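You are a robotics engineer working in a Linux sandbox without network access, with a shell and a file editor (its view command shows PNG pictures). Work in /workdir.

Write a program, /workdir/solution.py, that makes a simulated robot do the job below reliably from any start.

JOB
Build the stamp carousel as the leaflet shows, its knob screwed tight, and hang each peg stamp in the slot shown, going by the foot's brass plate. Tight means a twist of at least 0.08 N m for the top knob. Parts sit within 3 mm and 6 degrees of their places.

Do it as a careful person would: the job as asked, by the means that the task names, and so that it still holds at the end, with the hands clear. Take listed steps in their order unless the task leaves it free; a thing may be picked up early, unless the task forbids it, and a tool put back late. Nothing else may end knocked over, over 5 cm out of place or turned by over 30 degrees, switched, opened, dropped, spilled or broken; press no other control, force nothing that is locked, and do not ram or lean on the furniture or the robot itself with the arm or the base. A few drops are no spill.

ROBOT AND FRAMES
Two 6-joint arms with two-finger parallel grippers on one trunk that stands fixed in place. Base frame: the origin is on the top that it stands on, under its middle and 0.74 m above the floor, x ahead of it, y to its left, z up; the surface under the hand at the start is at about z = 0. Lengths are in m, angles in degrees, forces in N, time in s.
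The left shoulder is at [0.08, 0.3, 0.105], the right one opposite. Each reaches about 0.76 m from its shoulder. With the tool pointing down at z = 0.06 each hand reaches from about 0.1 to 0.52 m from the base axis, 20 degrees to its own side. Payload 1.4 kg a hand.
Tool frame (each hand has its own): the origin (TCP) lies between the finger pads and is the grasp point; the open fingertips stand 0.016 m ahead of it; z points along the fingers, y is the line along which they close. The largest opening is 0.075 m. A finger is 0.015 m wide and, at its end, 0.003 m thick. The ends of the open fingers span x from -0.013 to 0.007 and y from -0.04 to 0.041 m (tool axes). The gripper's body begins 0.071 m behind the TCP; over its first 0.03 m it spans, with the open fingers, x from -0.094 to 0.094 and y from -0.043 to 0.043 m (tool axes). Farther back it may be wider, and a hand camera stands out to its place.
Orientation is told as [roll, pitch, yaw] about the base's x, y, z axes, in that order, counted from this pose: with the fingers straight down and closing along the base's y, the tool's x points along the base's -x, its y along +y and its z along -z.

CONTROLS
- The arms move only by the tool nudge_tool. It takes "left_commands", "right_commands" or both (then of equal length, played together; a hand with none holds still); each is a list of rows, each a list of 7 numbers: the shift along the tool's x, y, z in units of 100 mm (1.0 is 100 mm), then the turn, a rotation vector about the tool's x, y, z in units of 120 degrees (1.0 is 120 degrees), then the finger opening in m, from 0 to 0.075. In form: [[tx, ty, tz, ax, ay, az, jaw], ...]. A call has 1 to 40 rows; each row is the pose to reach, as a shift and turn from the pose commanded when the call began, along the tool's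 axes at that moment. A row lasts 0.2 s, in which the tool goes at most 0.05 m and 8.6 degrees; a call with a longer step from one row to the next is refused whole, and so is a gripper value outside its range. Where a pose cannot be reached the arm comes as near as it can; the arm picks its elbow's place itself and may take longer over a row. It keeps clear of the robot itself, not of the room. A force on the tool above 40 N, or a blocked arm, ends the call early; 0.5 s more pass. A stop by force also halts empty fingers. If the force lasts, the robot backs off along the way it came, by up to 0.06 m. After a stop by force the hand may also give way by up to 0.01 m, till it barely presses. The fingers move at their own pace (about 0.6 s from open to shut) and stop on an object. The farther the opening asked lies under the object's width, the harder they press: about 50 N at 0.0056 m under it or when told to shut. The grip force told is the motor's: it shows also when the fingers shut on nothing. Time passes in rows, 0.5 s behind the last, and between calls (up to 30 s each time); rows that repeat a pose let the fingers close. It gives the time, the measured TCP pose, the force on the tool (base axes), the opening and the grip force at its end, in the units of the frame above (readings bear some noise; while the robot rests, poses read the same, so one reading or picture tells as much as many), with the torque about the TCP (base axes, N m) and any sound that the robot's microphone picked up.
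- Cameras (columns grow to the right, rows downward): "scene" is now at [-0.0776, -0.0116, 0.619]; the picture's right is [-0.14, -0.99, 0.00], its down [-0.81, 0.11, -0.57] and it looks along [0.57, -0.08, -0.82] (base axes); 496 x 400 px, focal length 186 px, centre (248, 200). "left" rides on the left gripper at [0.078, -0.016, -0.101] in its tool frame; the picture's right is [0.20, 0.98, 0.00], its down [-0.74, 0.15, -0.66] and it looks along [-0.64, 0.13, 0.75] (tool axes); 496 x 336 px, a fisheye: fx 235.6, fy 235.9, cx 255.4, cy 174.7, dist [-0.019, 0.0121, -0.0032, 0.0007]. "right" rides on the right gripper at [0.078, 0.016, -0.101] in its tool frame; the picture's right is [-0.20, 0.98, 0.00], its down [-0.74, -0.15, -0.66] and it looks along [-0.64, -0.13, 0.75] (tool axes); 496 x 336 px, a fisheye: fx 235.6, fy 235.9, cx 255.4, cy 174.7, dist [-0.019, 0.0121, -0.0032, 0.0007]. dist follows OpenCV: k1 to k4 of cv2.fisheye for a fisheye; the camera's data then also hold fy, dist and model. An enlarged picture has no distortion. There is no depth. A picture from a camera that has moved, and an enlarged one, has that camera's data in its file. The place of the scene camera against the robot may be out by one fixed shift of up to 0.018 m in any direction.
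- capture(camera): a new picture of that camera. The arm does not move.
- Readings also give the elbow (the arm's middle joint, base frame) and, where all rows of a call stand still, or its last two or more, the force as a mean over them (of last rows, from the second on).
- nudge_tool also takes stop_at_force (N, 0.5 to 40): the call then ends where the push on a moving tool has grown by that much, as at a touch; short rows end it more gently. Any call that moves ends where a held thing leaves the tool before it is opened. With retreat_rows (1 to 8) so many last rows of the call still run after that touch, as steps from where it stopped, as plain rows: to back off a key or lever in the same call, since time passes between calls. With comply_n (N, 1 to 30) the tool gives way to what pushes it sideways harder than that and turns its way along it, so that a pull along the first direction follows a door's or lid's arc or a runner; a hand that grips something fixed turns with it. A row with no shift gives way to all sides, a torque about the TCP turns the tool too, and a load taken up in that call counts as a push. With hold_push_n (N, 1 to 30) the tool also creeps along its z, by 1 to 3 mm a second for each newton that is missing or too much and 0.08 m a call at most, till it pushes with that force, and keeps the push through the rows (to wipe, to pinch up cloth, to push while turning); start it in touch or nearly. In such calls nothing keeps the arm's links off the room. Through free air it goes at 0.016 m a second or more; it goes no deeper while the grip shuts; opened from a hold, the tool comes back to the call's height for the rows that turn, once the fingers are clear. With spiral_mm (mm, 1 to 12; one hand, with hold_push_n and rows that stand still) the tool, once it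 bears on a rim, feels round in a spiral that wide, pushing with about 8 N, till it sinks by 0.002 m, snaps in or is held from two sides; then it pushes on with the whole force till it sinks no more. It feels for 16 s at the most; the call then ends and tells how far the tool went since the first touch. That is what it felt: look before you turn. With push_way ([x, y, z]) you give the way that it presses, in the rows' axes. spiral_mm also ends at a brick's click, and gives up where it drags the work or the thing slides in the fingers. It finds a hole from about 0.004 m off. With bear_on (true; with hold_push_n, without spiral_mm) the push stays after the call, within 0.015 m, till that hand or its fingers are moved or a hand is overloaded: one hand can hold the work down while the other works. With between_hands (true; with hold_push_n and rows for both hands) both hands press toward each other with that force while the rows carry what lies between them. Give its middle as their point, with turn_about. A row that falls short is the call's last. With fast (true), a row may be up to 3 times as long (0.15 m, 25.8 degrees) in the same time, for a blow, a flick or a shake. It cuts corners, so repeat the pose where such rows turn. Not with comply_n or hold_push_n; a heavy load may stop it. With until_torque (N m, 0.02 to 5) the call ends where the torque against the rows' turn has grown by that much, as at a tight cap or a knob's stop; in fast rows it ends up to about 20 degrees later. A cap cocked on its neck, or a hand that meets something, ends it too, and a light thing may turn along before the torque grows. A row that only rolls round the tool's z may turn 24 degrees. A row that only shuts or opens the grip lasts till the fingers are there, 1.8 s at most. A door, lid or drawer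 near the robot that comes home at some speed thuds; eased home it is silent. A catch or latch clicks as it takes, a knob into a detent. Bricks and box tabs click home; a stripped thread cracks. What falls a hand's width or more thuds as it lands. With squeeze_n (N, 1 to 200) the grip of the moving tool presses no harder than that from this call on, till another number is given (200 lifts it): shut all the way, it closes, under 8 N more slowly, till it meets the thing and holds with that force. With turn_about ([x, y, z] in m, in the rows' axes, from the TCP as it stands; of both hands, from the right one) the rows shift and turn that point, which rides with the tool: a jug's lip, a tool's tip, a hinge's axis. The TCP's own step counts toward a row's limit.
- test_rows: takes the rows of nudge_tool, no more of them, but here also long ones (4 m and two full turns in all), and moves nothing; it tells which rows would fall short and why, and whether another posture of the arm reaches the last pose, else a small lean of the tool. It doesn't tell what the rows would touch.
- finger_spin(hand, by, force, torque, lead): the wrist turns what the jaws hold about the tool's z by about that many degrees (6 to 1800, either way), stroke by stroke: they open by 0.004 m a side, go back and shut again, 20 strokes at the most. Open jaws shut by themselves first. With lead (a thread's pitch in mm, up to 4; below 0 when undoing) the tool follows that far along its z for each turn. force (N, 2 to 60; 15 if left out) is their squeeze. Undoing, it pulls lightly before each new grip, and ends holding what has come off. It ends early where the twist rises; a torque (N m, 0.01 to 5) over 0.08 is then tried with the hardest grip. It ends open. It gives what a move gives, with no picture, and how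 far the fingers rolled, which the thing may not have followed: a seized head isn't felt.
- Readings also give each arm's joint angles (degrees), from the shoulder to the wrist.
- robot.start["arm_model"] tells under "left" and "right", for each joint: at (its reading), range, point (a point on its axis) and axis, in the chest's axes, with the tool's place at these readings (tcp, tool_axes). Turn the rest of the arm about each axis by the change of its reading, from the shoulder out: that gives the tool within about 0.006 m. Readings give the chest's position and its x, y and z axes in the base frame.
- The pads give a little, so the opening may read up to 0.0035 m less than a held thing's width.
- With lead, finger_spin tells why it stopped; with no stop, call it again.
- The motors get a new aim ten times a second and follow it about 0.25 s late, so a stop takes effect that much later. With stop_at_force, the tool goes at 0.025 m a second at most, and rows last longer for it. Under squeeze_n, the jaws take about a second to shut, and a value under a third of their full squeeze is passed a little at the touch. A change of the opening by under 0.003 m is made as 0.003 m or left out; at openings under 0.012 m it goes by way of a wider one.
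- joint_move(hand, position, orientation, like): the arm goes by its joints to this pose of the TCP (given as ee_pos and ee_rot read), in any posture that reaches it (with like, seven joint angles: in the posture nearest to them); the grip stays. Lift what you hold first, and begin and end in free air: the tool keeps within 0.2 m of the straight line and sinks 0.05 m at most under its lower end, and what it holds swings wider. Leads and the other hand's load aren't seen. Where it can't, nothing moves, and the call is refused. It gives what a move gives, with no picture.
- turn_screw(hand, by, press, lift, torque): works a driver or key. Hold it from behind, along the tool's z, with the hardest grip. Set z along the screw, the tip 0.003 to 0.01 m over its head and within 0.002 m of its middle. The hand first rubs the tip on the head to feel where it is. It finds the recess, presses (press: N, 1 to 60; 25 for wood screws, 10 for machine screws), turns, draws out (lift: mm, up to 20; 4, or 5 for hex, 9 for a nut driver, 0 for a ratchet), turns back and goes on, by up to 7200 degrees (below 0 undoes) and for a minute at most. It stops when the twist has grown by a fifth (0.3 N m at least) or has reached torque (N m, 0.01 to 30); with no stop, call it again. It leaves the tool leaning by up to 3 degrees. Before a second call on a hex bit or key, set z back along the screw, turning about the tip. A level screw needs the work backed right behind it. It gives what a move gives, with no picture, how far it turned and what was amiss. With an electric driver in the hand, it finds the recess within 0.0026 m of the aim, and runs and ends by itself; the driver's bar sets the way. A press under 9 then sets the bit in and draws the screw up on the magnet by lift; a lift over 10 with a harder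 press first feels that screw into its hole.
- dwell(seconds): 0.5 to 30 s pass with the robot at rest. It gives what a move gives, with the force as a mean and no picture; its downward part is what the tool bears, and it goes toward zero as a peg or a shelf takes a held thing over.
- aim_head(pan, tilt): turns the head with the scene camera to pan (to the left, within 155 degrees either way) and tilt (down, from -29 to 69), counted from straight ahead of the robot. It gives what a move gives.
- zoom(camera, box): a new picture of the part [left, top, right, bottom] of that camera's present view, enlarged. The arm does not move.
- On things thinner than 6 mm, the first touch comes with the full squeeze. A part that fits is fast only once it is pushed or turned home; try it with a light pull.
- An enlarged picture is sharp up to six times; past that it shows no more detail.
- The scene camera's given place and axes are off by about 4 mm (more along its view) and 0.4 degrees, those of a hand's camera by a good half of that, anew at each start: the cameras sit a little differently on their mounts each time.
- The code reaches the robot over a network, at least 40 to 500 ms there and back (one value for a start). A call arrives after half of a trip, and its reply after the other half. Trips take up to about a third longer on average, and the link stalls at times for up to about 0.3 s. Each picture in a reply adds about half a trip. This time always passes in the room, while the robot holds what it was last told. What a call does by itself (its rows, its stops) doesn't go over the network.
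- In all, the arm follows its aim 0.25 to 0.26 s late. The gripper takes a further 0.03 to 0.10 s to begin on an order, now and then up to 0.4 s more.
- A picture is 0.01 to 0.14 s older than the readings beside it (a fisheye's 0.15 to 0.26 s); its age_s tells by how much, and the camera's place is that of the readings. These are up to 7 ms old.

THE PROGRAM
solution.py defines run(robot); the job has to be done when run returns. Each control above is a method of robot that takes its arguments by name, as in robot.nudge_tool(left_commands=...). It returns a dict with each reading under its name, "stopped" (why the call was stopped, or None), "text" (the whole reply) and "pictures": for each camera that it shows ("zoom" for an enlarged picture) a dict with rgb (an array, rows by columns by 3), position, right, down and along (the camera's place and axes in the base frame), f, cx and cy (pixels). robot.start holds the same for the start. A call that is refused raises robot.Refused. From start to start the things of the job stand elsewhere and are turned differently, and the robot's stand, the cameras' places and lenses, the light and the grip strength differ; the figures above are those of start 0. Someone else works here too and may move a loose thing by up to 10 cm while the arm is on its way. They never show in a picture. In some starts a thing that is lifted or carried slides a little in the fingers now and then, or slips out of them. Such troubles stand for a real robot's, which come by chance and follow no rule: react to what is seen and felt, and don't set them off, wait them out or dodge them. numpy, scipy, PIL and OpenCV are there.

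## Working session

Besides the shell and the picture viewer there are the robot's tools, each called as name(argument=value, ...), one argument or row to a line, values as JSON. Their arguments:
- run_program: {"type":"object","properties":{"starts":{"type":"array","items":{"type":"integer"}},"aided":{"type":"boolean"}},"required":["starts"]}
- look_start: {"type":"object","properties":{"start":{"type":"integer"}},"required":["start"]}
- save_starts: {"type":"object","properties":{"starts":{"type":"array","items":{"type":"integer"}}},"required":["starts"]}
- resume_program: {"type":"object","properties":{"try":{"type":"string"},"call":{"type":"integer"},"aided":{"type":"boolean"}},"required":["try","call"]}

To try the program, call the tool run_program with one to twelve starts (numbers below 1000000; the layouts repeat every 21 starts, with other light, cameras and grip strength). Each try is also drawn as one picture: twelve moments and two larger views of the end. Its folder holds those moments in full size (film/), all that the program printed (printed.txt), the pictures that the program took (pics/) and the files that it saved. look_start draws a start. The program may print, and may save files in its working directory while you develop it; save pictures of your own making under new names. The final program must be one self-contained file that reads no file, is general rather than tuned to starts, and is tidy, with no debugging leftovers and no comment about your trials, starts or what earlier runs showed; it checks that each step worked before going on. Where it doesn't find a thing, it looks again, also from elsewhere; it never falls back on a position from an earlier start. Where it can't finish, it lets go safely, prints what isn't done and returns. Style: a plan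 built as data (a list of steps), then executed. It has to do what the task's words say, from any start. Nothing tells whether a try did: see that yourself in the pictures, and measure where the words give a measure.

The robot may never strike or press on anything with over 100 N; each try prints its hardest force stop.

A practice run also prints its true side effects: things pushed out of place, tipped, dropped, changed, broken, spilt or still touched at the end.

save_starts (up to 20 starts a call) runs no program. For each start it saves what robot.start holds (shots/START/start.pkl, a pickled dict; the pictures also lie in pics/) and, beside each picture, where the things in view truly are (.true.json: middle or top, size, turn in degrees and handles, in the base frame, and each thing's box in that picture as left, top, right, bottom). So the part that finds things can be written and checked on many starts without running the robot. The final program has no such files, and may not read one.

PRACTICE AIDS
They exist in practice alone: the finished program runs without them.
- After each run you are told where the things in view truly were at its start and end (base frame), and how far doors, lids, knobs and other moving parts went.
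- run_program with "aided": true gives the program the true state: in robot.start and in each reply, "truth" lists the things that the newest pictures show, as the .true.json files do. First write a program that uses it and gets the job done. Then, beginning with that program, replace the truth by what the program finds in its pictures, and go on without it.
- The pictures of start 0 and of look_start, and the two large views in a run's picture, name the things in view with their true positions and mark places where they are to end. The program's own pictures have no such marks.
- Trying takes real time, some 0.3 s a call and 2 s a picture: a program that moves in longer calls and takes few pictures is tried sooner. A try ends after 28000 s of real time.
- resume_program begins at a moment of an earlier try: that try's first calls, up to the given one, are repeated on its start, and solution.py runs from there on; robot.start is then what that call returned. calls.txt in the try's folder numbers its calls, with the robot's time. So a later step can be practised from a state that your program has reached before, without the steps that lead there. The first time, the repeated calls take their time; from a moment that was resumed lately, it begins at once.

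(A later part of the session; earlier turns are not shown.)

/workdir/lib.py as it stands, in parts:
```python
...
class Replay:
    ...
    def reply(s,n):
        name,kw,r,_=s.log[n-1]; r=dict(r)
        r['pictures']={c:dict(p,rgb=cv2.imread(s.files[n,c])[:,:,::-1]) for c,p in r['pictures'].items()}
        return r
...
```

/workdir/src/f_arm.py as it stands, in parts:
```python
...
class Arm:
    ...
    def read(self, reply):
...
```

```bash
cd /workdir && cat dev.py && cat lg.sh ov.sh && grep -n -v "^ *[0-9]* *nudge\|zoom\|capture" runs/032_start25/dev.txt | cut -c1-200 | tail -120
```

```text
# ======== dev helpers
import pickle, time, os, traceback
class Logged:
    def __init__(s, robot):
        s.robot=robot; s.start=robot.start; s.Refused=robot.Refused; s.log=[]; s.n=0
    def __getattr__(s, name):
        f=getattr(s.robot,name)
        def g(**kw):
            t=time.time(); s.n+=1
            r=f(**kw)
            k={a:b for a,b in r.items() if a not in('pictures',)}
            k['pictures']={c:{a:b for a,b in p.items() if a!='rgb'} for c,p in r.get('pictures',{}).items()}
            s.log.append((name,kw,k,time.time()-t))
            return r
        return g
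    def save(s): pickle.dump(s.log,open('log.pkl','wb'))
OFFLINE=os.path.basename(os.getcwd())=='workdir'; SNAP=True
_LOG=open('/dev/null' if OFFLINE else 'dev.txt','w')
def note(*a): print(*a,file=_LOG,flush=True)
np.set_printoptions(precision=1,suppress=True,linewidth=200)
_U=np.repeat([1e3,57.3],3)
def _overlay(w,s):
    view=s.view; im=(255*(view.rgb[:,:,::-1]/255.)**0.7).astype('u1'); x=w.belief.x
    for o in outlines(view,w.camera(s.camera,view,x)[0],{k:b[:2] for k,b in w.bodies(s.camera,x).items()}):
        if o.piece.material=='robot' or o.piece.kind=='rim': continue
        for p in o.uv[o.free]: cv2.circle(im,tuple(np.round(p*8).astype(int)),5,(0,255,0),-1,cv2.LINE_AA,3)
    return im
_measure=World.measure; _fit=World.fit
def _ff(w,*a,**k):
    r=_fit(w,*a,**k)
    if getattr(w,'_grab',False): w.tallies=r[2]; w._grab=False
    return r
World.fit=_ff
def _m(w,s,*a,**k):
    w._grab=True
    if k.get('aligned') or OFFLINE: return _measure(w,s,*a,**k)
    os.makedirs('m',exist_ok=True); n=w.robot.n
    if SNAP: st=state_of(w); st['P']=st['P']; st['camera']=s.camera; st['names']=a[0] if a else None; pickle.dump(st,open(f'm/{n:04d}.pkl','wb'))
    before=w.frames(w.belief.x); v=_measure(w,s,*a,**k); after=w.frames(w.belief.x)
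    cv2.imwrite(f'm/{n:04d}.jpg',_overlay(w,s))
    t=f'{n} see {s.camera} {"zoom" if s.view.dist is None else "full"} n={sum(x.found for x in w.tallies.values()):.0f} low='+','.join(f'{k}:{x.share:.2f}/{x.count:.0f}'+'!'*(v.get(k)==False) for k,x in w.tallies.items() if x.share<0.65 and x.count>6)
    for a in w.arms.values():
        if a.name==s.camera: t+=f' dtool={before[a][0].twist_to(after[a][0])*_U}'
    for p in w.parts.values():
        if p.known and isinstance(p.parent,Arm):
            L=w.local(p); F=w.pose(w.foot).inverse()@w.pose(p); sp=w.tallies.get(p.name,Tally()); sp=sp.share,sp.count
            t+=f' held {p.name} {sp[0]:.2f}/{sp[1]:.0f} off={w.belief.x[w.belief.at[p.name]]*_U} onfoot={F.p*1e3} lean={F.axis[:2]*57.3}'+(f' yaw={azimuth(F.R[:,0])/DEG:.1f}' if p.keyed else '')
    note(t); return v
World.measure=_m
_play=Mover.play
def _r(m,arm,aims,**k):
    def log(stopped):
        r=[e for e in m.world.robot.log[-2:] if e[0]=='nudge_tool'][-1][2]
        note(f"{m.world.robot.n} move {arm.name} {len(aims)} t={r['clock']} at={arm.pose.p*1e3} miss={arm.reading.twist_to(aims[-1])*_U} w={arm.opening*1e3:.1f} F={r[arm.name+'_wrist_force']} T={r[arm.name+'_torque']}",r['stopped'] or '',r.get('sound') or r.get('sounds') or [l for l in r['text'].split('\n') if 'sound' in l or 'hear' in l] or '')
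    try: r=_play(m,arm,aims,**k)
    except Trouble: log(None); raise
    log(r); return r
Mover.play=_r
_print=print
def print(*a,**k):
    if 'file' not in k and not OFFLINE: note('PRINT',*a)
    _print(*a,**k)
_take=Worker.take
def _t(k,part,pick):
    note('=====',part.name,pick.grip.arm.name,'tilt %.0f spin %.0f cost %.1f/%.1f'%(pick.grip.tilt/DEG*np.sign(pick.grip.on_part.axis[0]),pick.spin/DEG,pick.cost,pick.crowding),'at',k.world.pose(part).p*1e3,'out',pick.way_out*1e3); return _take(k,part,pick)
Worker.take=_t
_find=Finder.find; _best=Finder.best
def _b(f,part,rests):
    r=_best(f,part,rests); f.scores[part.name]=max(f.scores.get(part.name,0),r[0]); return r
def _f(f,parts):
    parts=list(parts); f.scores={}; _find(f,parts); w=f.world
    note('find',f.sighting.camera,' '.join(f"{p.name}:{f.scores[p.name]:.2f}"+(f'@{w.pose(p).p*1e3}{w.pose(p).axis}' if p.known and p.last_place is not None else '') for p in parts))
Finder.find=_f; Finder.best=_b
_do=Builder.persist
def _d(k,name,action,*args):
    t=time.time(); c=time.process_time(); n=k.world.robot.n; _do(k,name,action,*args); w=k.world
    job=args[0] if args and isinstance(args[0],Job) else None
    use='calls %d real %.0f cpu %.0f'%(w.robot.n-n,time.time()-t,time.process_time()-c)
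    if job and job.done:
        L=w.local(job.part); home=job.seat(w,job.part).home; v=Pose(job.part.pivot*UP); d=(home@v).inverse()@L@v
        W=w.parts['swheel' if w.parts['swheel'].mounted else 'lwheel']
        note('DONE',job.name,'off',d.p*1e3,rotvec(d.R)/DEG,'wheel',rotvec(w.local(W).R)/DEG if W.mounted else '',use)
    else: note('FAILED' if job else 'END',name,use)
    checkpoint(k,name)
Builder.persist=_d
_glide=Mover.glide
PLAN=make_plan()
def _pp(p): return p.p,p.R
def state_of(w,worker=None):
    return dict(x=w.belief.x.copy(),P=w.belief.P.astype('f8' if worker else 'f4'),white=w.white,fence=w.fence,clutter=w.clutter,n=w.robot.n,
        views={k:dict(v.__dict__,rgb=None,stated=(v.stated.p,v.stated.R)) for k,v in w.full_view.items()},
        parts={k:(p.parent.name if p.parent else None,(p.rest.p,p.rest.R) if p.rest is not None else None) for k,p in w.parts.items()},
        extra={k:{a:b for a,b in p.__dict__.items() if isinstance(b,(bool,int,float,str)) or a=='last_place'} for k,p in w.parts.items()},
        readings={k:(a.reading.p,a.reading.R,a.joints,a.opening) for k,a in w.arms.items()},
        commands={k:(_pp(a.command),a.droop.copy(),[_pp(p) for p in a.way_back]) for k,a in w.arms.items()},
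        jobs={j.name:j.part.name for s in PLAN for j in s if j.part},done={j.name:j.done for s in PLAN for j in s},
        arms={k:(a.lag,a.base_angle,a.mount.p,a.mount.R,a.jaw) for k,a in w.arms.items()})
def set_state(w,st,wk=None):
    w.belief.x,w.belief.P,w.white,w.fence=st['x'].copy(),st['P'].astype(float),st['white'],st['fence']
    w.clutter=st.get('clutter',[])
    for k,d in st['views'].items(): v=View.__new__(View); v.__dict__=dict(d,stated=Pose(*d['stated'])); w.full_view[k]=v
    for k,(par,rest) in st['parts'].items():
        p=w.parts[k]; p.parent=w.arms.get(par) or w.parts.get(par); p.rest=rest and Pose(*rest); p.__dict__.update(st.get('extra',{}).get(k,{}))
    for k,(lag,b,p,R,j) in st['arms'].items():
        a=w.arms[k]; a.lag,a.base_angle,a.mount,a.jaw=lag,b,Pose(p,R),j
        if 'readings' in st: r=st['readings'][k]; a.reading,a.joints,a.opening=Pose(r[0],r[1]),r[2],r[3]
        a.mishaps=[]; a.held_width=a.opening
        if 'commands' in st: c=st['commands'][k]; a.command,a.droop,a.way_back=Pose(*c[0]),c[1].copy(),[Pose(*p) for p in c[2]]
    for s in PLAN:
        for j in s: j.part=w.parts.get(st.get('jobs',{}).get(j.name)); j.done=st.get('done',{}).get(j.name,bool(j.part and j.part.mounted)); j.looks=0
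def checkpoint(worker,label):
    w=worker.world; w.call('dwell',seconds=0.5)
    pickle.dump(state_of(w,worker),open(f'ck{w.robot.n}.pkl','wb')); note('CHECKPOINT',w.robot.n,label); w.robot.save()
def restore(robot,run,n):
    f=f'/workdir/runs/{run}/ck{n}.pkl'; st=pickle.load(open(f if os.path.exists(f) else f'/workdir/runs/{run}/m/{n:04d}.pkl','rb')); first=robot.start
    robot.start=pickle.load(open(f'/workdir/runs/{run}/start.pkl','rb')); pickle.dump(robot.start,open('start.pkl','wb'))
    open('first.txt','w').write(str(n)); w=World(robot); robot.n=n; wk=Builder(w); set_state(w,st,wk)
    return wk
def begin(robot):
    pickle.dump(dict(robot.start),open('start.pkl','wb')); return Builder(World(robot))
START=int(os.getcwd().split('start')[-1]) if 'start' in os.path.basename(os.getcwd()) else -1
def tb(): return 'CRASH '+'\n'.join(l[:150] for l in traceback.format_exc().split('\n') if not set(l.strip())<=set('~^'))
def run(robot):
    robot=Logged(robot)
    try: begin(robot).build(PLAN)
    except Exception: note(tb()); _print('CRASH')
    finally: robot.save()
def go_on(k):
    jobs=[j for s in PLAN for j in s]
    for step in PLAN+[jobs]:
        if not all(j.done for j in step) or step is jobs:
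            if not k.complete(step): break
    k.persist('clearing the hands',k.wind_up); print([j.name for j in jobs if not j.done])
#!/bin/bash
# lg.sh run from to
awk -v a=$2 -v b=$3 '/^[0-9]+ /{n=$1} n>=a && n<=b' runs/$1/dev.txt | sed 's/ T=\[[^]]*\]//; s/  */ /g; s/\[ /[/g' | cut -c1-${4:-210}
#!/bin/bash
# ov.sh run-prefix: overview of troubles
for d in runs/$1_start*; do echo "== $d $(grep -c DONE $d/dev.txt) done, $(tail -n 400 $d/dev.txt | grep -o '^[0-9]* ' | tail -1) calls"; grep 'FAILED\|PRINT\|^find.*@\|CRASH\|Error' $d/dev.txt | grep -v 'is built' | cut -c1-${2:-170}; done
705:911 move left 7 t=2382.1 at=[233.   20.9 187.6] miss=[-2.6 -0.3  2.5  0.2  0.3  0.1] w=75.1 F=[0.4, -1.1, 0.9] T=[0.03, 0.0, -0.06]  
706:912 see left full n=158 low=grey:0.55/8 dtool=[-0.5 -0.2 -0.6  0.1  0.1 -0. ]
707:find left collar2:0.35
708:913 move left 13 t=2393.5 at=[210.2 119.6 180. ] miss=[ 0.3  0.6  0.5  0.  -0.2 -0.2] w=75.1 F=[-0.1, -0.8, 1.1] T=[-0.02, 0.02, 0.01]  
709:914 see left full n=110 low= dtool=[-0.2 -0.1 -0.2  0.1  0.   0. ]
710:find left collar2:0.18
711:915 move left 15 t=2403.1 at=[217.3 359.5 252.5] miss=[ 2.9  0.6 -2.3 -0.1  0.  -0.1] w=75.1 F=[-0.5, -0.6, -0.7] T=[0.0, 0.0, -0.01]  
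712:916 move right 10 t=2405.9 at=[ 238.4 -222.5  188.3] miss=[ 1.5  2.7  1.8 -0.  -0.1  0.2] w=75.1 F=[0.1, 0.2, 1.3] T=[0.02, -0.04, 0.02]  
713:917 see right full n=54 low= dtool=[ 0.1  0.5  0.4  0.3 -0.1  0.1]
714:find right collar2:0.15
715:918 move right 8 t=2414.4 at=[ 390.2 -179.4  191. ] miss=[-0.3 -1.2 -1.5 -0.   0.2  0.1] w=75.1 F=[-1.0, 0.9, -0.6] T=[-0.01, -0.03, -0.03]  
716:919 see right full n=90 low=foot:0.60/14 dtool=[ 0.   0.5  0.7  0.2  0.1 -0. ]
717:find right collar2:0.11
718:920 move right 15 t=2425.0 at=[356.3 -90.7 209.9] miss=[ 3.7  0.1 -0.5  0.3 -0.2 -0.4] w=75.1 F=[0.3, -0.3, 0.5] T=[0.03, -0.01, -0.05]  
719:921 see right full n=16 low= dtool=[ 0.3  0.2  0.2  0.1 -0.1 -0. ]
720:find right collar2:0.00
721:922 move right 8 t=2429.7 at=[227.1 -20.8 191.1] miss=[ 2.8  0.5 -1.2  0.3 -0.1  0.1] w=75.1 F=[0.8, 0.4, 0.7] T=[-0.01, -0.05, 0.01]  
722:923 see right full n=139 low= dtool=[-0.7  0.2 -0.2 -0.1  0.   0.1]
723:find right collar2:0.34
724:924 move right 13 t=2440.3 at=[ 211.7 -120.6  179.8] miss=[-1.1  0.5  0.3  0.1  0.1  0.3] w=75.1 F=[-0.1, 1.4, 0.0] T=[0.0, -0.02, 0.01]  
725:925 see right full n=104 low= dtool=[-0.2 -0.2  0.1 -0.  -0.1  0.1]
726:find right collar2:0.34
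727:926 move right 13 t=2451.3 at=[406.5 -15.1  87.4] miss=[ 0.4 -2.1  0.5  0.2 -0.1  0. ] w=75.1 F=[1.3, 0.7, 0.8] T=[-0.01, -0.01, -0.02]  
728:927 see right full n=141 low= dtool=[ 0.1  0.   0.  -0.2  0.1 -0. ]
729:find right collar2:0.26
730:928 move right 21 t=2463.3 at=[ 223.7 -361.6  250.4] miss=[-3.8  1.6 -0.4 -0.2  0.1 -0.4] w=75.1 F=[-0.4, -0.1, 0.1] T=[-0.01, 0.02, 0.01]  
731:929 move left 20 t=2468.1 at=[354.3 128.1  87.9] miss=[-0.5 -2.2  0.  -0.1 -0.   0. ] w=75.1 F=[0.9, -0.3, 0.1] T=[0.03, -0.01, 0.03]  
732:930 see left full n=112 low= dtool=[ 0.  -0.2  0.2  0.1 -0.   0. ]
733:find left collar2:0.20
734:931 move left 11 t=2478.0 at=[264.  135.1  87.2] miss=[-0.8 -0.1  0.6  0.3 -0.1  0.3] w=75.1 F=[-0.5, -0.3, -0.3] T=[0.01, 0.0, 0.01]  
735:932 see left full n=115 low= dtool=[0.4 0.5 0.  0.  0.1 0.2]
736:find left collar2:0.11
737:933 move left 4 t=2484.7 at=[218.7 107.4  87.9] miss=[-0.1  1.5  0.1  0.1 -0.1  0.5] w=75.1 F=[0.3, 0.1, -0.7] T=[-0.02, 0.01, -0.02]  
738:934 see left full n=101 low= dtool=[-0.3 -0.1 -0.6  0.1  0.1  0. ]
739:find left collar2:0.12
740:935 move left 9 t=2492.5 at=[192.5  51.5  87.4] miss=[-1.8  0.4  1.  -0.1 -0.  -0. ] w=75.1 F=[0.7, -0.8, 1.0] T=[0.01, 0.0, 0.01]  
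741:936 see left full n=136 low= dtool=[ 0.2  0.5 -0.8  0.2  0.  -0. ]
742:find left collar2:0.11
743:937 move left 17 t=2501.9 at=[216.7 358.9 255.5] miss=[ 3.2  0.5 -4.6 -0.3 -0.1 -0.4] w=75.1 F=[-0.4, 0.3, -0.1] T=[0.05, -0.02, 0.02]  
744:938 move right 17 t=2506.1 at=[215.2 -55.8  90.2] miss=[ 3.7 -0.9 -2.1 -0.1 -0.2 -0.2] w=75.1 F=[-0.5, -0.6, 1.4] T=[0.02, 0.01, 0.03]  
745:939 see right full n=115 low= dtool=[-0.3 -0.1 -0.4 -0.  -0.   0.1]
746:find right collar2:0.20
747:940 move right 8 t=2516.9 at=[290.4 -86.7  88. ] miss=[ 0.  -0.2  0.2 -0.2  0.4  0.3] w=75.1 F=[-0.5, -1.1, -0.8] T=[0.0, 0.0, 0.0]  
748:941 see right full n=130 low=sleeve2:0.64/7 dtool=[ 0.4 -0.3  0.8 -0.1 -0.1 -0.1]
749:find right collar2:0.11
750:942 move right 7 t=2524.8 at=[353.8 -71.7  86.8] miss=[-0.5 -1.5  0.5  0.3  0.1  0.4] w=75.1 F=[-1.2, 0.1, -0.9] T=[0.0, 0.01, 0.01]  
751:943 see right full n=201 low= dtool=[ 1.   0.5  1.1 -0.2 -0.2 -0.2]
752:find right collar2:0.16
753:944 move right 5 t=2534.8 at=[384.6 -31.7  87.8] miss=[ 1.4 -2.7 -0.8 -0.2  0.  -0.2] w=75.1 F=[-1.1, -0.6, -0.2] T=[0.01, 0.03, 0.0]  
754:945 see right full n=137 low=foot:0.61/16 dtool=[ 0.  -0.1  0.2 -0.1  0.1 -0. ]
755:find right collar2:0.21
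756:946 move right 21 t=2547.0 at=[ 226.4 -363.2  247.2] miss=[-6.7  3.3  2.3 -0.1 -0.1 -0.8] w=75.1 F=[0.5, -0.2, -0.2] T=[0.01, 0.01, 0.02]  
757:PRINT the upper collar: a part is not found
758:FAILED the upper collar calls 319 real 1387 cpu 780
759:CHECKPOINT 947 the upper collar
761:find scene collar2:0.71
762:954 move left 10 t=2560.1 at=[238.3 219.8 190.1] miss=[1.6 0.1 0.  0.2 0.1 0.1] w=75.1 F=[-0.7, 0.1, -0.3] T=[0.03, 0.02, -0.02]  
763:955 see left full n=88 low= dtool=[-0.1 -0.5  0.5 -0.2 -0.  -0.1]
764:find left collar2:0.38
765:956 move left 8 t=2568.9 at=[391.5 182.7 188.3] miss=[-1.4 -2.1  1.2 -0.1 -0.  -0.1] w=75.1 F=[-1.3, 0.6, -0.7] T=[-0.03, -0.02, -0.01]  
766:957 see left full n=114 low= dtool=[ 0.1  0.2  0.7 -0.1  0.   0.1]
767:find left collar2:0.56
768:958 move left 15 t=2580.2 at=[362.5  89.8 208. ] miss=[-2.5  0.1  1.4  0.1  0.3  0.4] w=75.1 F=[-1.6, 0.3, -0.9] T=[-0.02, 0.03, 0.01]  
769:959 see left full n=40 low= dtool=[-0.1 -0.3  0.1 -0.  -0.1 -0. ]
770:find left collar2:0.39
771:960 move left 7 t=2587.4 at=[232.9  18.6 187. ] miss=[-2.8  1.7  2.9 -0.1 -0.2 -0. ] w=75.1 F=[1.5, -1.5, 1.3] T=[0.04, 0.05, 0.0]  
772:961 see left full n=156 low= dtool=[-0.7 -0.1 -0.8  0.1  0.1 -0. ]
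773:find left collar2:0.44
774:962 move left 13 t=2599.0 at=[210.1 120.6 180.7] miss=[ 0.6 -0.5  0.1 -0.1  0.  -0.2] w=75.1 F=[0.4, -0.3, 0.1] T=[0.02, -0.01, -0.02]  
775:963 see left full n=113 low= dtool=[-0.2 -0.1 -0.5  0.1  0.  -0. ]
776:find left collar2:0.22
777:964 move left 15 t=2608.9 at=[219.7 358.4 254.1] miss=[ 0.6  1.5 -3.6 -0.2 -0.  -0.1] w=75.1 F=[0.3, -0.3, -1.7] T=[0.04, 0.01, 0.01]  
778:965 move right 10 t=2611.6 at=[ 236.5 -219.2  189.1] miss=[ 3.6 -0.9  0.8 -0.2  0.1  0.3] w=75.1 F=[0.0, -0.2, 0.5] T=[0.0, 0.02, 0.01]  
779:966 see right full n=57 low= dtool=[ 0.1  0.5  0.6  0.3 -0.1  0.1]
780:find right collar2:0.09
781:967 move right 8 t=2620.9 at=[ 388.1 -180.6  189. ] miss=[ 1.7  0.1  0.5  0.2 -0.3  0.2] w=75.1 F=[1.0, 0.0, 1.6] T=[0.0, 0.03, 0.03]  
782:968 see right full n=87 low=foot:0.59/11 dtool=[ 0.1  0.4  0.4  0.1  0.1 -0.1]
783:find right collar2:0.16
784:969 move right 15 t=2631.2 at=[357.  -89.9 210. ] miss=[ 3.  -0.6 -0.4  0.2 -0.1 -0.4] w=75.1 F=[-1.1, -0.7, -0.9] T=[0.01, 0.02, -0.04]  
785:970 see right full n=22 low= dtool=[ 0.2  0.2  0.3  0.  -0.2 -0. ]
786:find right collar2:0.00
787:971 move right 8 t=2635.7 at=[229.1 -20.9 191.4] miss=[ 0.8  0.7 -1.5  0.2 -0.2  0.2] w=75.1 F=[0.2, 0.8, 0.7] T=[0.0, 0.04, 0.03]  
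788:972 see right full n=140 low= dtool=[-0.7  0.2 -0.2 -0.1  0.   0.1]
789:find right collar2:0.38
790:973 move right 13 t=2645.9 at=[ 210.  -120.6  179.7] miss=[0.7 0.3 0.4 0.  0.2 0.1] w=75.1 F=[-0.9, -0.4, 0.5] T=[-0.02, 0.0, 0.01]  
791:974 see right full n=107 low= dtool=[ 0.4 -0.4  0.1 -0.1 -0.1 -0.1]
792:find right collar2:0.31
793:975 move right 13 t=2656.9 at=[404.4 -16.   86.7] miss=[ 1.9 -1.1  1.2  0.  -0.2  0. ] w=75.1 F=[1.0, 1.1, -0.3] T=[-0.06, 0.0, 0.01]  
794:976 see right full n=145 low= dtool=[ 0.3 -0.1 -0.3 -0.3  0.1 -0.1]
795:find right collar2:0.19
796:977 move right 21 t=2668.1 at=[ 225.6 -361.5  248.8] miss=[-6.   1.5  1.5 -0.2  0.  -0.7] w=75.1 F=[0.4, -0.6, 0.2] T=[0.01, 0.01, 0.05]  
797:978 move left 20 t=2672.8 at=[353.5 128.1  86.9] miss=[ 0.3 -2.2  1.1  0.2 -0.1 -0.1] w=75.1 F=[0.8, -0.7, 0.2] T=[-0.02, 0.02, -0.01]  
798:979 see left full n=113 low= dtool=[ 0.1 -0.7  0.1  0.  -0.   0. ]
799:find left collar2:0.16
800:980 move left 11 t=2682.4 at=[263.1 135.3  87.1] miss=[ 0.   0.2  0.8  0.3 -0.2  0.3] w=75.1 F=[0.8, -0.2, 0.3] T=[0.02, -0.02, 0.01]  
801:981 see left full n=113 low= dtool=[ 0.4  0.4 -0.   0.   0.1  0.2]
802:find left collar2:0.12
803:982 move left 4 t=2689.1 at=[218.9 109.4  88.4] miss=[-0.3 -0.4 -0.4 -0.1 -0.   0. ] w=75.1 F=[0.1, -1.1, 0.6] T=[-0.04, 0.01, 0.01]  
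804:983 see left full n=106 low= dtool=[-0.3 -0.2 -0.4  0.   0.   0.1]
805:find left collar2:0.12
806:984 move left 9 t=2696.5 at=[191.2  52.   87.6] miss=[-0.6  0.   0.7 -0.   0.1  0. ] w=75.1 F=[0.1, -0.4, 0.6] T=[-0.03, -0.01, -0.05]  
807:985 see left full n=128 low= dtool=[ 0.3  0.5 -0.8  0.2  0.1 -0.1]
808:find left collar2:0.16
809:986 move left 17 t=2705.7 at=[215.8 358.3 251.9] miss=[ 3.9  1.1 -1.  -0.3  0.2 -0.7] w=75.1 F=[0.6, -0.3, -0.3] T=[0.0, -0.03, 0.01]  
810:987 move right 17 t=2709.8 at=[214.9 -58.5  89. ] miss=[ 4.   1.9 -1.  -0.  -0.1 -0. ] w=75.1 F=[-0.6, 0.5, 0.5] T=[-0.01, 0.03, -0.03]  
811:988 see right full n=103 low=foot:0.58/18 dtool=[-0.3 -0.2 -0.2 -0.1  0.   0.1]
812:find right collar2:0.19
813:989 move right 8 t=2720.2 at=[289.7 -85.   88.6] miss=[ 0.7 -1.9 -0.4 -0.1  0.1  0.5] w=75.1 F=[-1.3, -0.9, -0.7] T=[-0.06, -0.02, -0.03]  
814:990 see right full n=127 low= dtool=[ 0.2 -0.3  0.4 -0.1 -0.1 -0.1]
815:find right collar2:0.14
816:991 move right 7 t=2728.4 at=[353.1 -72.1  88.3] miss=[ 0.5 -1.  -0.7  0.   0.2  0.4] w=75.1 F=[-0.9, 0.3, -0.5] T=[0.0, 0.03, 0.02]  
817:992 see right full n=212 low= dtool=[ 1.3  0.2  1.2 -0.2 -0.2 -0.2]
818:find right collar2:0.16
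819:993 move right 5 t=2738.3 at=[384.8 -31.3  88.7] miss=[ 1.  -2.8 -1.6 -0.3  0.1 -0.2] w=75.1 F=[0.2, -0.2, 0.4] T=[0.02, 0.01, 0.01]  
820:994 see right full n=141 low= dtool=[-1.   0.5 -0.  -0.1  0.1  0.1]
821:find right collar2:0.13
822:995 move right 21 t=2749.9 at=[ 224.8 -363.7  248. ] miss=[-4.2  3.2  1.6  0.1  0.   0. ] w=75.1 F=[0.2, 0.1, 0.5] T=[0.03, -0.01, 0.02]  
823:END clearing the hands calls 48 real 227 cpu 123
824:CHECKPOINT 996 clearing the hands
825:PRINT ['the upper collar', 'the knob']
```

```bash
cd /workdir && ./lg.sh 032_start25 625 680 230; cat t55.py
```

```text
625 move right 20 t=1248.3 at=[223.8 -360.7 247.2] miss=[-4.3 0.9 3.2 0.3 0.2 -0.1] w=25.8 F=[-0.2, -0.5, 0.8] 
626 see scene zoom n=448 low=foot:0.59/17
END the inspection calls 2 real 3 cpu 1
CHECKPOINT 627 the inspection
===== collar2 left tilt 22 spin 350 cost 4.0/0.0 at [450. 239.7 0. ] out [0. 0. 0.]
628 move left 15 t=1254.4 at=[445.9 242.9 77.4] miss=[0.1 -2.4 0.3 0.2 0.1 0.3] w=40.8 F=[0.0, 0.1, -0.2] 
629 see left full n=35 low= dtool=[-0. -1.3 1.4 -0.3 0. -0.3]
630 move left 8 t=1257.1 at=[446.6 243.2 33.2] miss=[-0.7 -2.8 0.7 0.2 -0.1 0.2] w=40.8 F=[-0.7, 0.8, 0.7] 
631 see left zoom n=110 low= dtool=[0.3 -0.1 0.1 -0. 0.1 -0. ]
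632 move left 4 t=1259.1 at=[446.6 242.8 17.5] miss=[-0.6 -2.1 0.8 0. -0.1 0.2] w=40.8 F=[-0.1, 0.3, 0.3] 
633 move left 3 t=1260.4 at=[446.7 241.9 17.4] miss=[-0.7 -1.4 1. -0. -0.1 0.2] w=40.8 F=[0.3, 0.6, -0.6] 
634 move left 3 t=1261.7 at=[445.9 241.3 16.9] miss=[0. -0.8 1.6 0.2 0.2 -0.1] w=40.8 F=[1.2, -0.4, 0.7] 
635 move left 3 t=1263.0 at=[445.9 241.2 18.2] miss=[0. -0.8 0.3 0.2 0.3 -0.1] w=40.8 F=[1.6, -0.5, -0.6] 
636 move left 3 t=1264.4 at=[445.9 240.7 16.1] miss=[0. -0.3 -0.7 -0.2 -0.2 0. ] w=40.8 F=[-1.3, 0.8, -0.3] 
637 move left 3 t=1266.5 at=[445.9 240.6 16.1] miss=[0. -0.1 -0.5 -0.1 -0.1 0. ] w=24.5 F=[-1.1, 0.0, 0.1] 
638 move left 6 t=1268.4 at=[446.5 241.3 55.1] miss=[-0.7 -0.5 0.9 -0. -0.1 -0.1] w=24.5 F=[0.3, -0.6, -0.9] 
639 move left 19 t=1273.1 at=[293.6 26.3 175.5] miss=[-1.1 2.9 2.3 -0.4 -0.1 0. ] w=24.1 F=[0.7, -0.2, 0.1] 
640 see left full n=171 low= dtool=[-1.4 -1.1 -0.8 0.2 0. -0.1] held collar2 0.81/20 off=[1.4 -0.5 0.6 -0.3 -4.6 0. ] onfoot=[1.9 3.2 157.4] lean=[3.7 -2.1]
641 see left zoom n=316 low= dtool=[0.1 -0.2 -0.2 0. -0. -0. ] held collar2 0.71/55 off=[3. -0.7 -0.5 0.1 -1.7 -0.2] onfoot=[3.4 2.4 157.6] lean=[1.2 -0.5]
642 move left 3 t=1275.5 at=[296.9 26.9 167.9] miss=[-0.9 0.7 0.1 -0.2 0.3 -0.5] w=24.1 F=[0.2, -0.8, 0.4] 
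643 see left zoom n=320 low= dtool=[0.7 0.4 -0. 0. -0.1 0. ] held collar2 0.92/62 off=[2.9 -0.5 1.9 -0.1 2.1 -0. ] onfoot=[-3. 0.5 148.8] lean=[-2.4 2.7]
645 move left 3 t=1277.1 at=[293.6 26.6 169.1] miss=[0.2 1.9 1. 0.5 -0.4 -0. ] w=0.3 F=[0.3, -1.1, 0.8] stopped in row 3 (left hand): the held thing left the tool; the commanded pose is now the measured one 
PRINT the upper collar: collar2 has slipped out of the fingers
646 move left 3 t=1280.3 at=[294.1 26.9 169.1] miss=[0.4 1. 0. 0.1 0. -0.1] w=10.5 F=[-0.3, 0.1, 0.1] 
647 move left 8 t=1282.7 at=[294. 26.5 209. ] miss=[-0.3 0.3 0.3 -0.2 0. 0.1] w=10.5 F=[-1.0, 0.7, -0.7] 
648 move left 15 t=1286.5 at=[217. 359.2 253.1] miss=[3.2 1. -2.7 -0. -0.1 -0.6] w=10.5 F=[-0.1, 0.4, -0.6] 
654 see scene zoom n=334 low=foot:0.40/9
find scene collar2:0.51
655 move left 10 t=1298.4 at=[237.2 220.6 191.3] miss=[2.7 -0.6 -1.2 0.2 0. 0.1] w=75.1 F=[0.6, -0.6, 0.4] 
656 see left full n=87 low= dtool=[0. -0.5 0.6 -0.2 -0. -0. ]
find left collar2:0.22
657 move left 8 t=1307.5 at=[391.1 182.3 189.1] miss=[-1. -1.8 0.3 -0.3 -0.1 -0.1] w=75.1 F=[-1.4, 0.5, -0.9] 
658 see left full n=115 low= dtool=[-0.2 0.1 1.1 -0.2 -0. 0.1]
find left collar2:0.50
659 move left 15 t=1319.4 at=[361. 89. 209.5] miss=[-0.8 0.9 -0.4 0.3 0.3 0.4] w=75.1 F=[0.2, 0.1, -0.8] 
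660 see left full n=39 low= dtool=[-0.3 -0.8 -0. -0.1 -0. -0. ]
find left collar2:0.41
661 move left 7 t=1326.9 at=[232.4 21.6 189. ] miss=[-2. -0.8 1. 0.1 -0. 0.1] w=75.1 F=[-0.1, 1.1, 0.2] 
662 see left full n=157 low=grey:0.55/8 dtool=[-1. -0.6 -0.7 0.1 0.2 -0.1]
find left collar2:0.39
663 move left 13 t=1338.6 at=[211.3 119.8 179.4] miss=[-0.3 0.8 1.2 -0.5 -0. -0.3] w=75.1 F=[0.6, -0.7, 1.2] 
664 see left full n=116 low= dtool=[-0.1 -0.2 -0.3 0.1 -0. -0. ]
find left collar2:0.23
665 move left 15 t=1349.9 at=[216.6 358.9 253.1] miss=[3.5 1.4 -2.6 0. 0.3 -0.3] w=75.1 F=[0.5, 1.3, 0.1] 
666 move right 10 t=1352.6 at=[239.1 -220.2 188. ] miss=[1. 0.2 2. 0. 0.2 0. ] w=75.1 F=[-1.0, -0.2, 0.4] 
667 see right full n=55 low= dtool=[0. 0.7 0.6 0.3 -0.1 0.1]
find right collar2:0.11
668 move right 8 t=1362.2 at=[389.6 -177. 191. ] miss=[0.4 -3.9 -1.7 0.4 0.2 0.3] w=75.1 F=[-0.4, -0.5, -0.7] 
669 see right full n=89 low=foot:0.50/12 dtool=[-0. 0.4 0.7 0.3 -0. -0. ]
find right collar2:0.08
670 move right 15 t=1373.0 at=[357.7 -92.4 208.9] miss=[2.2 2. 0.4 -0.2 -0.4 -0.5] w=75.1 F=[0.4, -1.3, -1.1] 
671 see right full n=16 low= dtool=[0.2 0.5 0.3 0.2 -0.1 0. ]
find right collar2:0.00
672 move right 8 t=1377.9 at=[228.5 -21.4 190.3] miss=[1.4 1. -0.4 0.4 -0.1 -0.1] w=75.1 F=[0.4, 0.7, 0.5] 
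673 see right full n=138 low= dtool=[-0.8 0.3 -0.1 -0.1 0.1 0.1]
find right collar2:0.34
674 move right 13 t=1389.5 at=[210.1 -122. 179.5] miss=[0.7 1.7 0.5 -0.1 0.2 0.3] w=75.1 F=[0.6, 0.9, 0.8] 
675 see right full n=108 low= dtool=[-0.3 -0.1 0.3 -0.1 -0.1 0.1]
find right collar2:0.28
676 move right 13 t=1401.3 at=[404.5 -14.3 87.1] miss=[2.4 -3.1 0.7 0.1 -0.2 -0.1] w=75.1 F=[1.5, 1.4, -0.9] 
677 see right full n=145 low= dtool=[0.8 0.3 0.5 -0.2 0.1 -0.1]
find right collar2:0.21
678 move right 21 t=1413.5 at=[225. -362.2 248. ] miss=[-5.8 2. 1.6 -0.4 -0. -0.6] w=75.1 F=[0.6, 0.1, 0.5] 
679 move left 20 t=1418.2 at=[355.5 129.2 87.4] miss=[-1.8 -3.2 0.5 0.1 -0.3 0. ] w=75.1 F=[-1.9, 0.7, -0.5] 
680 see left full n=117 low= dtool=[-0.1 -0.6 0.3 0. -0.1 0. ]
find left collar2:0.14
from lib import *
ims=[]
for a in sys.argv[1:]:
    run,n=a.split(':'); R=Replay(run); first=int(open(R.dir+'/first.txt').read()) if os.path.exists(R.dir+'/first.txt') else 0
    im=list(R.reply(int(n)-first)['pictures'].values())[0]['rgb'][:,:,::-1]; im=(255*(im/255.)**0.8).astype('u1')
    ims.append(cv2.copyMakeBorder(im,0,496-im.shape[0],0,496-im.shape[1],0))
while len(ims)%3 and len(ims)>3: ims.append(0*ims[0])
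cv2.imwrite('o.png',np.vstack([np.hstack(ims[i:i+3]) for i in range(0,len(ims),3)]))
```

```bash
cd /workdir && python3 t55.py 032_start25:643 032_start25:650 032_start25:653 032_start25:658 032_start25:662 032_start25:673 && ls runs/032_start25/film | head -30
```

```text
00_0s.png
01_66s.png
02_122s.png
03_250s.png
04_390s.png
05_628s.png
06_873s.png
07_1079s.png
08_1339s.png
09_1862s.png
10_2303s.png
11_2751s.png
```

View /workdir/o.png

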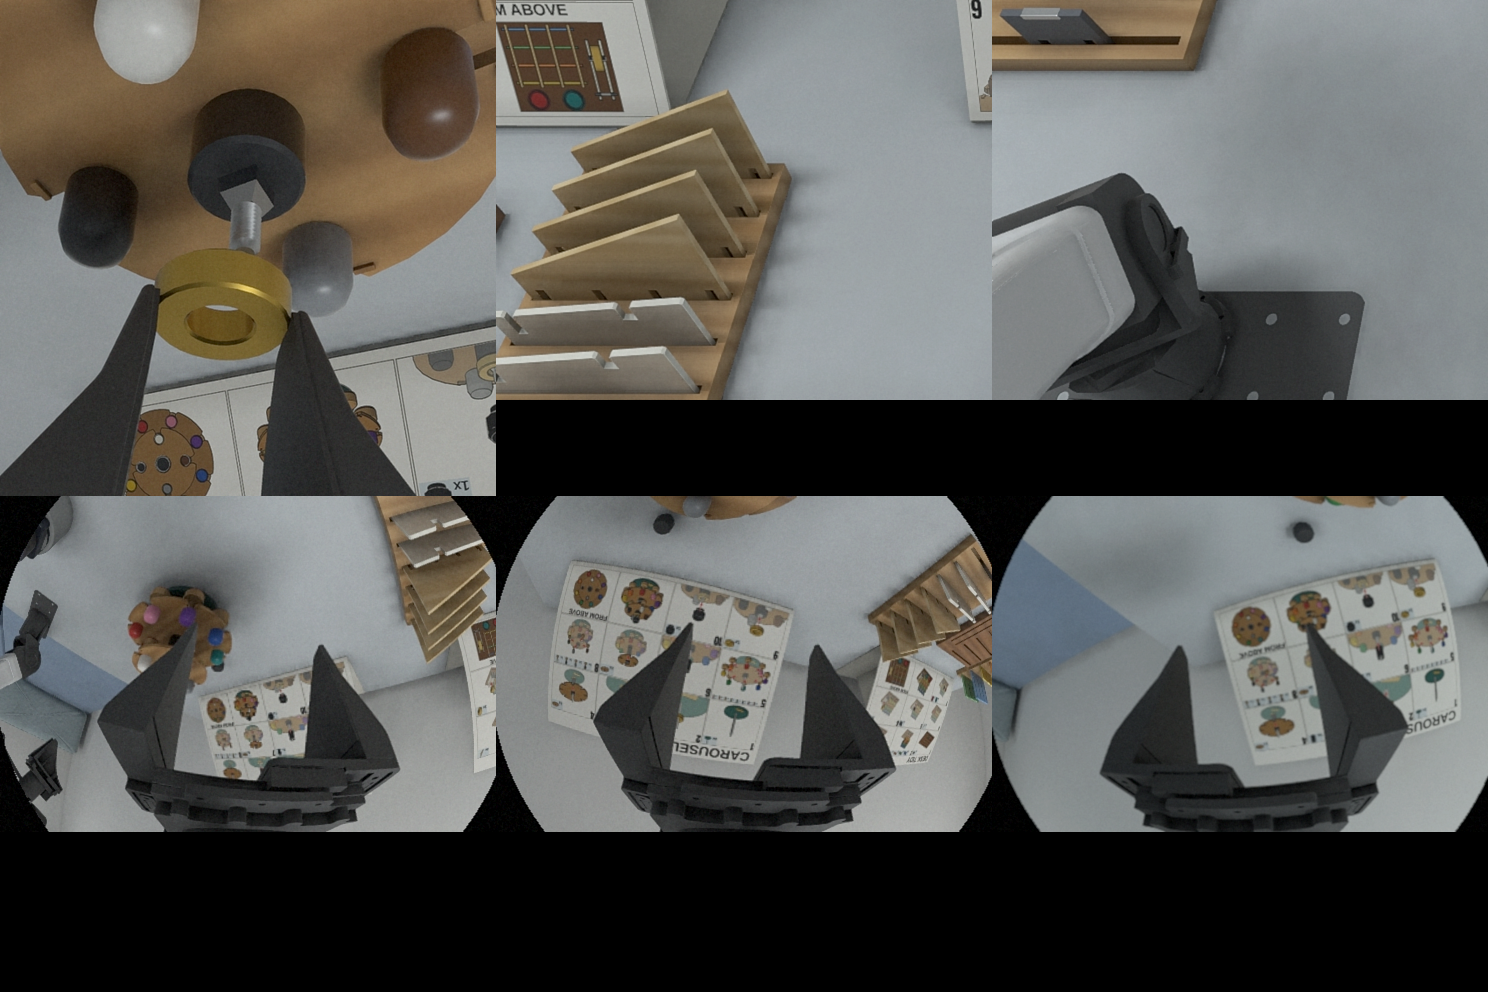

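```bash
cd /workdir && cat > t71.py <<'E'
from lib import *
R=Replay('032_start25'); first=int(open(R.dir+'/first.txt').read())
ims=[]
for n in range(649,655):
    p=list(R.reply(n-first)['pictures'].values())[0]['rgb'][:,:,::-1]; ims.append(p)
im=np.vstack([np.hstack(ims[:3]),np.hstack(ims[3:])])
cv2.imwrite('o.png',cv2.resize(im[0:500,450:1050],None,fx=2,fy=2,interpolation=cv2.INTER_CUBIC))
E
python3 t71.py; cat src/b_shapes.py | head -128
```

```text
# ---------------------------------------------------------------- shapes of the parts (given in mm)

class Piece:
    """One simple solid of a part: convex ('hull'), a flat cut-out ('plate') or a flat patch ('mark').

    A piece `facing` down shows only from below. Above its `crown` it is a glossy dome, whose outline is hard to see.
    Its true outline strays from the given one by its `roughness`.
    """

    def __init__(self, kind, material, points, thickness=0.0, facing=1, crown=np.inf, roughness=0.16):
        self.kind, self.material, self.facing, self.crown, self.roughness = kind, material, facing, crown * MM, roughness * MM
        self.points = np.array(points, float) * MM
        self.thickness = thickness * MM
        low, high = self.points.min(0), self.points.max(0)
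        self.centre = (low + high) / 2
        self.radius = norm(high - low) / 2
        self.half_height = (high[2] - low[2]) / 2


def circle(radius, z, count=48):
    a = np.arange(count) * 2 * np.pi / count
    return np.c_[radius * np.cos(a), radius * np.sin(a), np.full(count, z)]


def square(side, z):
    return np.array([[x * side / 2, y * side / 2, z] for x, y in ((1, 1), (-1, 1), (-1, -1), (1, -1))])


def turned(material, profile, count=48, **traits):
    return Piece('hull', material, np.vstack([circle(r, z, count) for r, z in profile]), **traits)


def slotted_disc(radius, slots, first, width, inner, mouth, z):
    points = []
    half, edge = width / 2, width / 2 + mouth
    rim = np.sqrt(radius ** 2 - edge ** 2)
    slot = np.array([[rim, -edge, z], [rim - mouth, -half, z], [inner, -half, z],
                     [inner, half, z], [rim - mouth, half, z], [rim, edge, z]])
    side = np.arcsin(edge / radius)
    for k in range(slots):
        a = first + k * 2 * np.pi / slots
        points += list(slot @ rot_z(a).T)
        for b in np.linspace(a + side, a + 2 * np.pi / slots - side, 72 // slots)[1:-1]:
            points.append(radius * level(b) + z * UP)
    return points


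def foot_shape(d):
    return [turned('foot', [(d['R'], d['z0']), (d['R'], d['h'] - d['c']), (d['R'] - d['c2'], d['h'])], 96),
            Piece('mark', 'brass', [[d['x1'], d['w'], d['h']], [d['x0'], d['w'], d['h']], [d['x0'], -d['w'], d['h']], [d['x1'], -d['w'], d['h']]]),
            Piece('hull', 'steel', np.vstack([square(d['s'], d['h']), square(d['s'], d['z1']), square(d['s2'], d['z2'])])),
            turned('steel', [(d['r'], d['z2']), (d['r'], d['z3'] - 1), (d['r'] - 1, d['z3'])], 24)]


def ring_shape(material, d):
    return [turned(material, [(d['r'] - d['c'], 0), (d['r'], d['c']), (d['r'], d['h'] - d['c']), (d['r'] - d['c'], d['h'])]),
            Piece('mark', 'hole', circle(d['b'], d['h'])), Piece('mark', 'hole', circle(d['b'], 0), facing=-1)]


def wheel_shape(slots, first, d):
    return [Piece('plate', 'wood', slotted_disc(d['R'], slots, first, d['w'], d['i'], d['m'], d['t']), d['t']),
            turned('hub', [(d['r'], d['t']), (d['r'], d['h'] - 0.5), (d['r'] - 0.5, d['h'])]),
            Piece('mark', 'hole', square(d['s'], d['h'])), Piece('mark', 'hole', square(d['s'], 0), facing=-1)]


def stamp_shape(colour, d):
    return [turned('wood', [(d['R'], d['z0']), (d['R'], d['z1']), (d['R'] * 0.6, d['z2'])]),
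            turned('wood', [(d['n'], d['z2']), (d['n'], d['z3'])], 24),
            turned(colour, [(d['r'] - 0.7, d['z3']), (d['r'], d['z3'] + 0.9), (d['r'], d['z4']),
                            (0.83 * d['r'], d['z5'] - 1.8), (0.45 * d['r'], d['z5'])], crown=d['z4'] + 2),
            turned('rubber', [(d['R'] - 0.9, 0), (d['R'] - 0.9, d['z0'])], facing=-1)]


def knob_shape(d):
    return [turned('black', [(d['b'], 0), (d['b'], d['z0'])]),
            turned('black', [(d['b'], d['z0']), (d['r'], d['z1']), (d['r'], d['z2']), (d['t'], d['h'])], roughness=0.45),
            Piece('mark', 'hole', circle(d['hole'], 0, 24), facing=-1)]


DIM = dict(
    foot=dict(R=56, h=12, z0=1.5, c=2.0, c2=3.0, x0=29.8, x1=46.2, w=19.3, s=8, z1=131.7, s2=5, z2=135.2, r=2.86, z3=146),
    collar=dict(r=13, h=8, c=0.6, b=6.7), sleeve=dict(r=10.3, h=36, c=0.5, b=6.65),
    lwheel=dict(R=83, w=9.6, i=61.4, m=3.4, t=4, r=11.8, h=18, s=8.6),
    swheel=dict(R=54.5, w=9.6, i=32.9, m=3.4, t=4, r=11.8, h=18, s=8.6),
    lstamp=dict(R=13.88, z0=2.1, z1=13.6, z2=15.5, n=4, z3=33.2, r=9.93, z4=46.5, z5=52.2),
    sstamp=dict(R=10, z0=1.8, z1=9.3, z2=11.2, n=4, z3=27.55, r=8.47, z4=40.6, z5=46.4),
    knob=dict(b=8.7, z0=6.1, r=12.9, z1=8, z2=20.8, t=10, h=24, hole=3.8))
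LARGE = ('red', 'orange', 'yellow', 'green', 'teal', 'blue', 'purple', 'pink')
SMALL = ('white', 'black', 'grey', 'brown')
PART_NAMES = ('foot', 'lwheel', 'swheel') + LARGE + ('brown', 'black', 'grey', 'white', 'collar1', 'collar2', 'sleeve1', 'sleeve2', 'knob')
# Number of slots, angle of the first from the square's side, and the radius at which a stamp hangs.
SLOTS = dict(lwheel=(8, np.pi / 8, 66 * MM), swheel=(4, 0.0, 37.6 * MM))


def shape_of(name, D=DIM):
    if name == 'foot': return foot_shape(D['foot'])
    if name.startswith('collar'): return ring_shape('brass', D['collar'])
    if name.startswith('sleeve'): return ring_shape('black', D['sleeve'])
    if name == 'lwheel': return wheel_shape(8, np.pi / 8, D['lwheel'])
    if name == 'swheel': return wheel_shape(4, 0, D['swheel'])
    if name == 'knob': return knob_shape(D['knob'])
    return stamp_shape(name, D['lstamp' if name in LARGE else 'sstamp'])


def box(x, y, z):
    return Piece('hull', 'robot', [[a, b, c] for a in x for b in y for c in z])


# A finger in the tool's frame: (z, x of its back edge, thickness), and its silhouette in the hand's own camera.
FINGER_SECTIONS = ((16, -7, 2.8), (-12, -31, 7.6), (-36, -55, 17.5), (-54, -94, 27), (-70, -94, 28))
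FINGER_RIM = ((5.9, 22.9, -49.6), (5.9, 14.6, -29.6), (5.9, 7.3, -11.6), (5.9, 5.9, -3.6), (5.9, 4.1, 6.4), (5.9, 2.7, 14.4),
              (3.6, 1.5, 18.2), (-2.4, 0, 15.7), (-9.8, 0.7, 13.4), (-16, 0.7, 6.4), (-24.7, 0.7, -5.6), (-33.9, 0.7, -19.6))


def finger_shape(side):
    rings = [[[x, side * y, z] for x in (back, 7) for y in (0, thick)] for z, back, thick in FINGER_SECTIONS]
    return [Piece('hull', 'robot', a + b) for a, b in zip(rings, rings[1:])]


def rim_shape(side):
    return [Piece('rim', 'finger', np.array(FINGER_RIM) * [1, side, 1])]


def palm_shape(side):
    """The gripper's body, its motor and its camera."""
    return [box((-94, 7), (-43, 43), (-92, -62)), box((-96, -14), (-30, 30), (-200, -92)),
            box((-14, 74), (min(0, -16 * side) - 5, max(0, -16 * side) + 5), (-128, -112)),
            box((72, 104), (-18 * side - 15, -18 * side + 15), (-128, -96))]Traceback (most recent call last):
  File "/workdir/t71.py", line 6, in <module>
    im=np.vstack([np.hstack(ims[:3]),np.hstack(ims[3:])])
                  ~~~~~~~~~^^^^^^^^^
    return _nx.concatenate(arrs, 1, dtype=dtype, casting=casting)
           ~~~~~~~~~~~~~~~^^^^^^^^^^^^^^^^^^^^^^^^^^^^^^^^^^^^^^^
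ValueError: all the input array dimensions except for the concatenation axis must match exactly, but along dimension 0, the array at index 0 has size 496 and the array at index 1 has size 400
```

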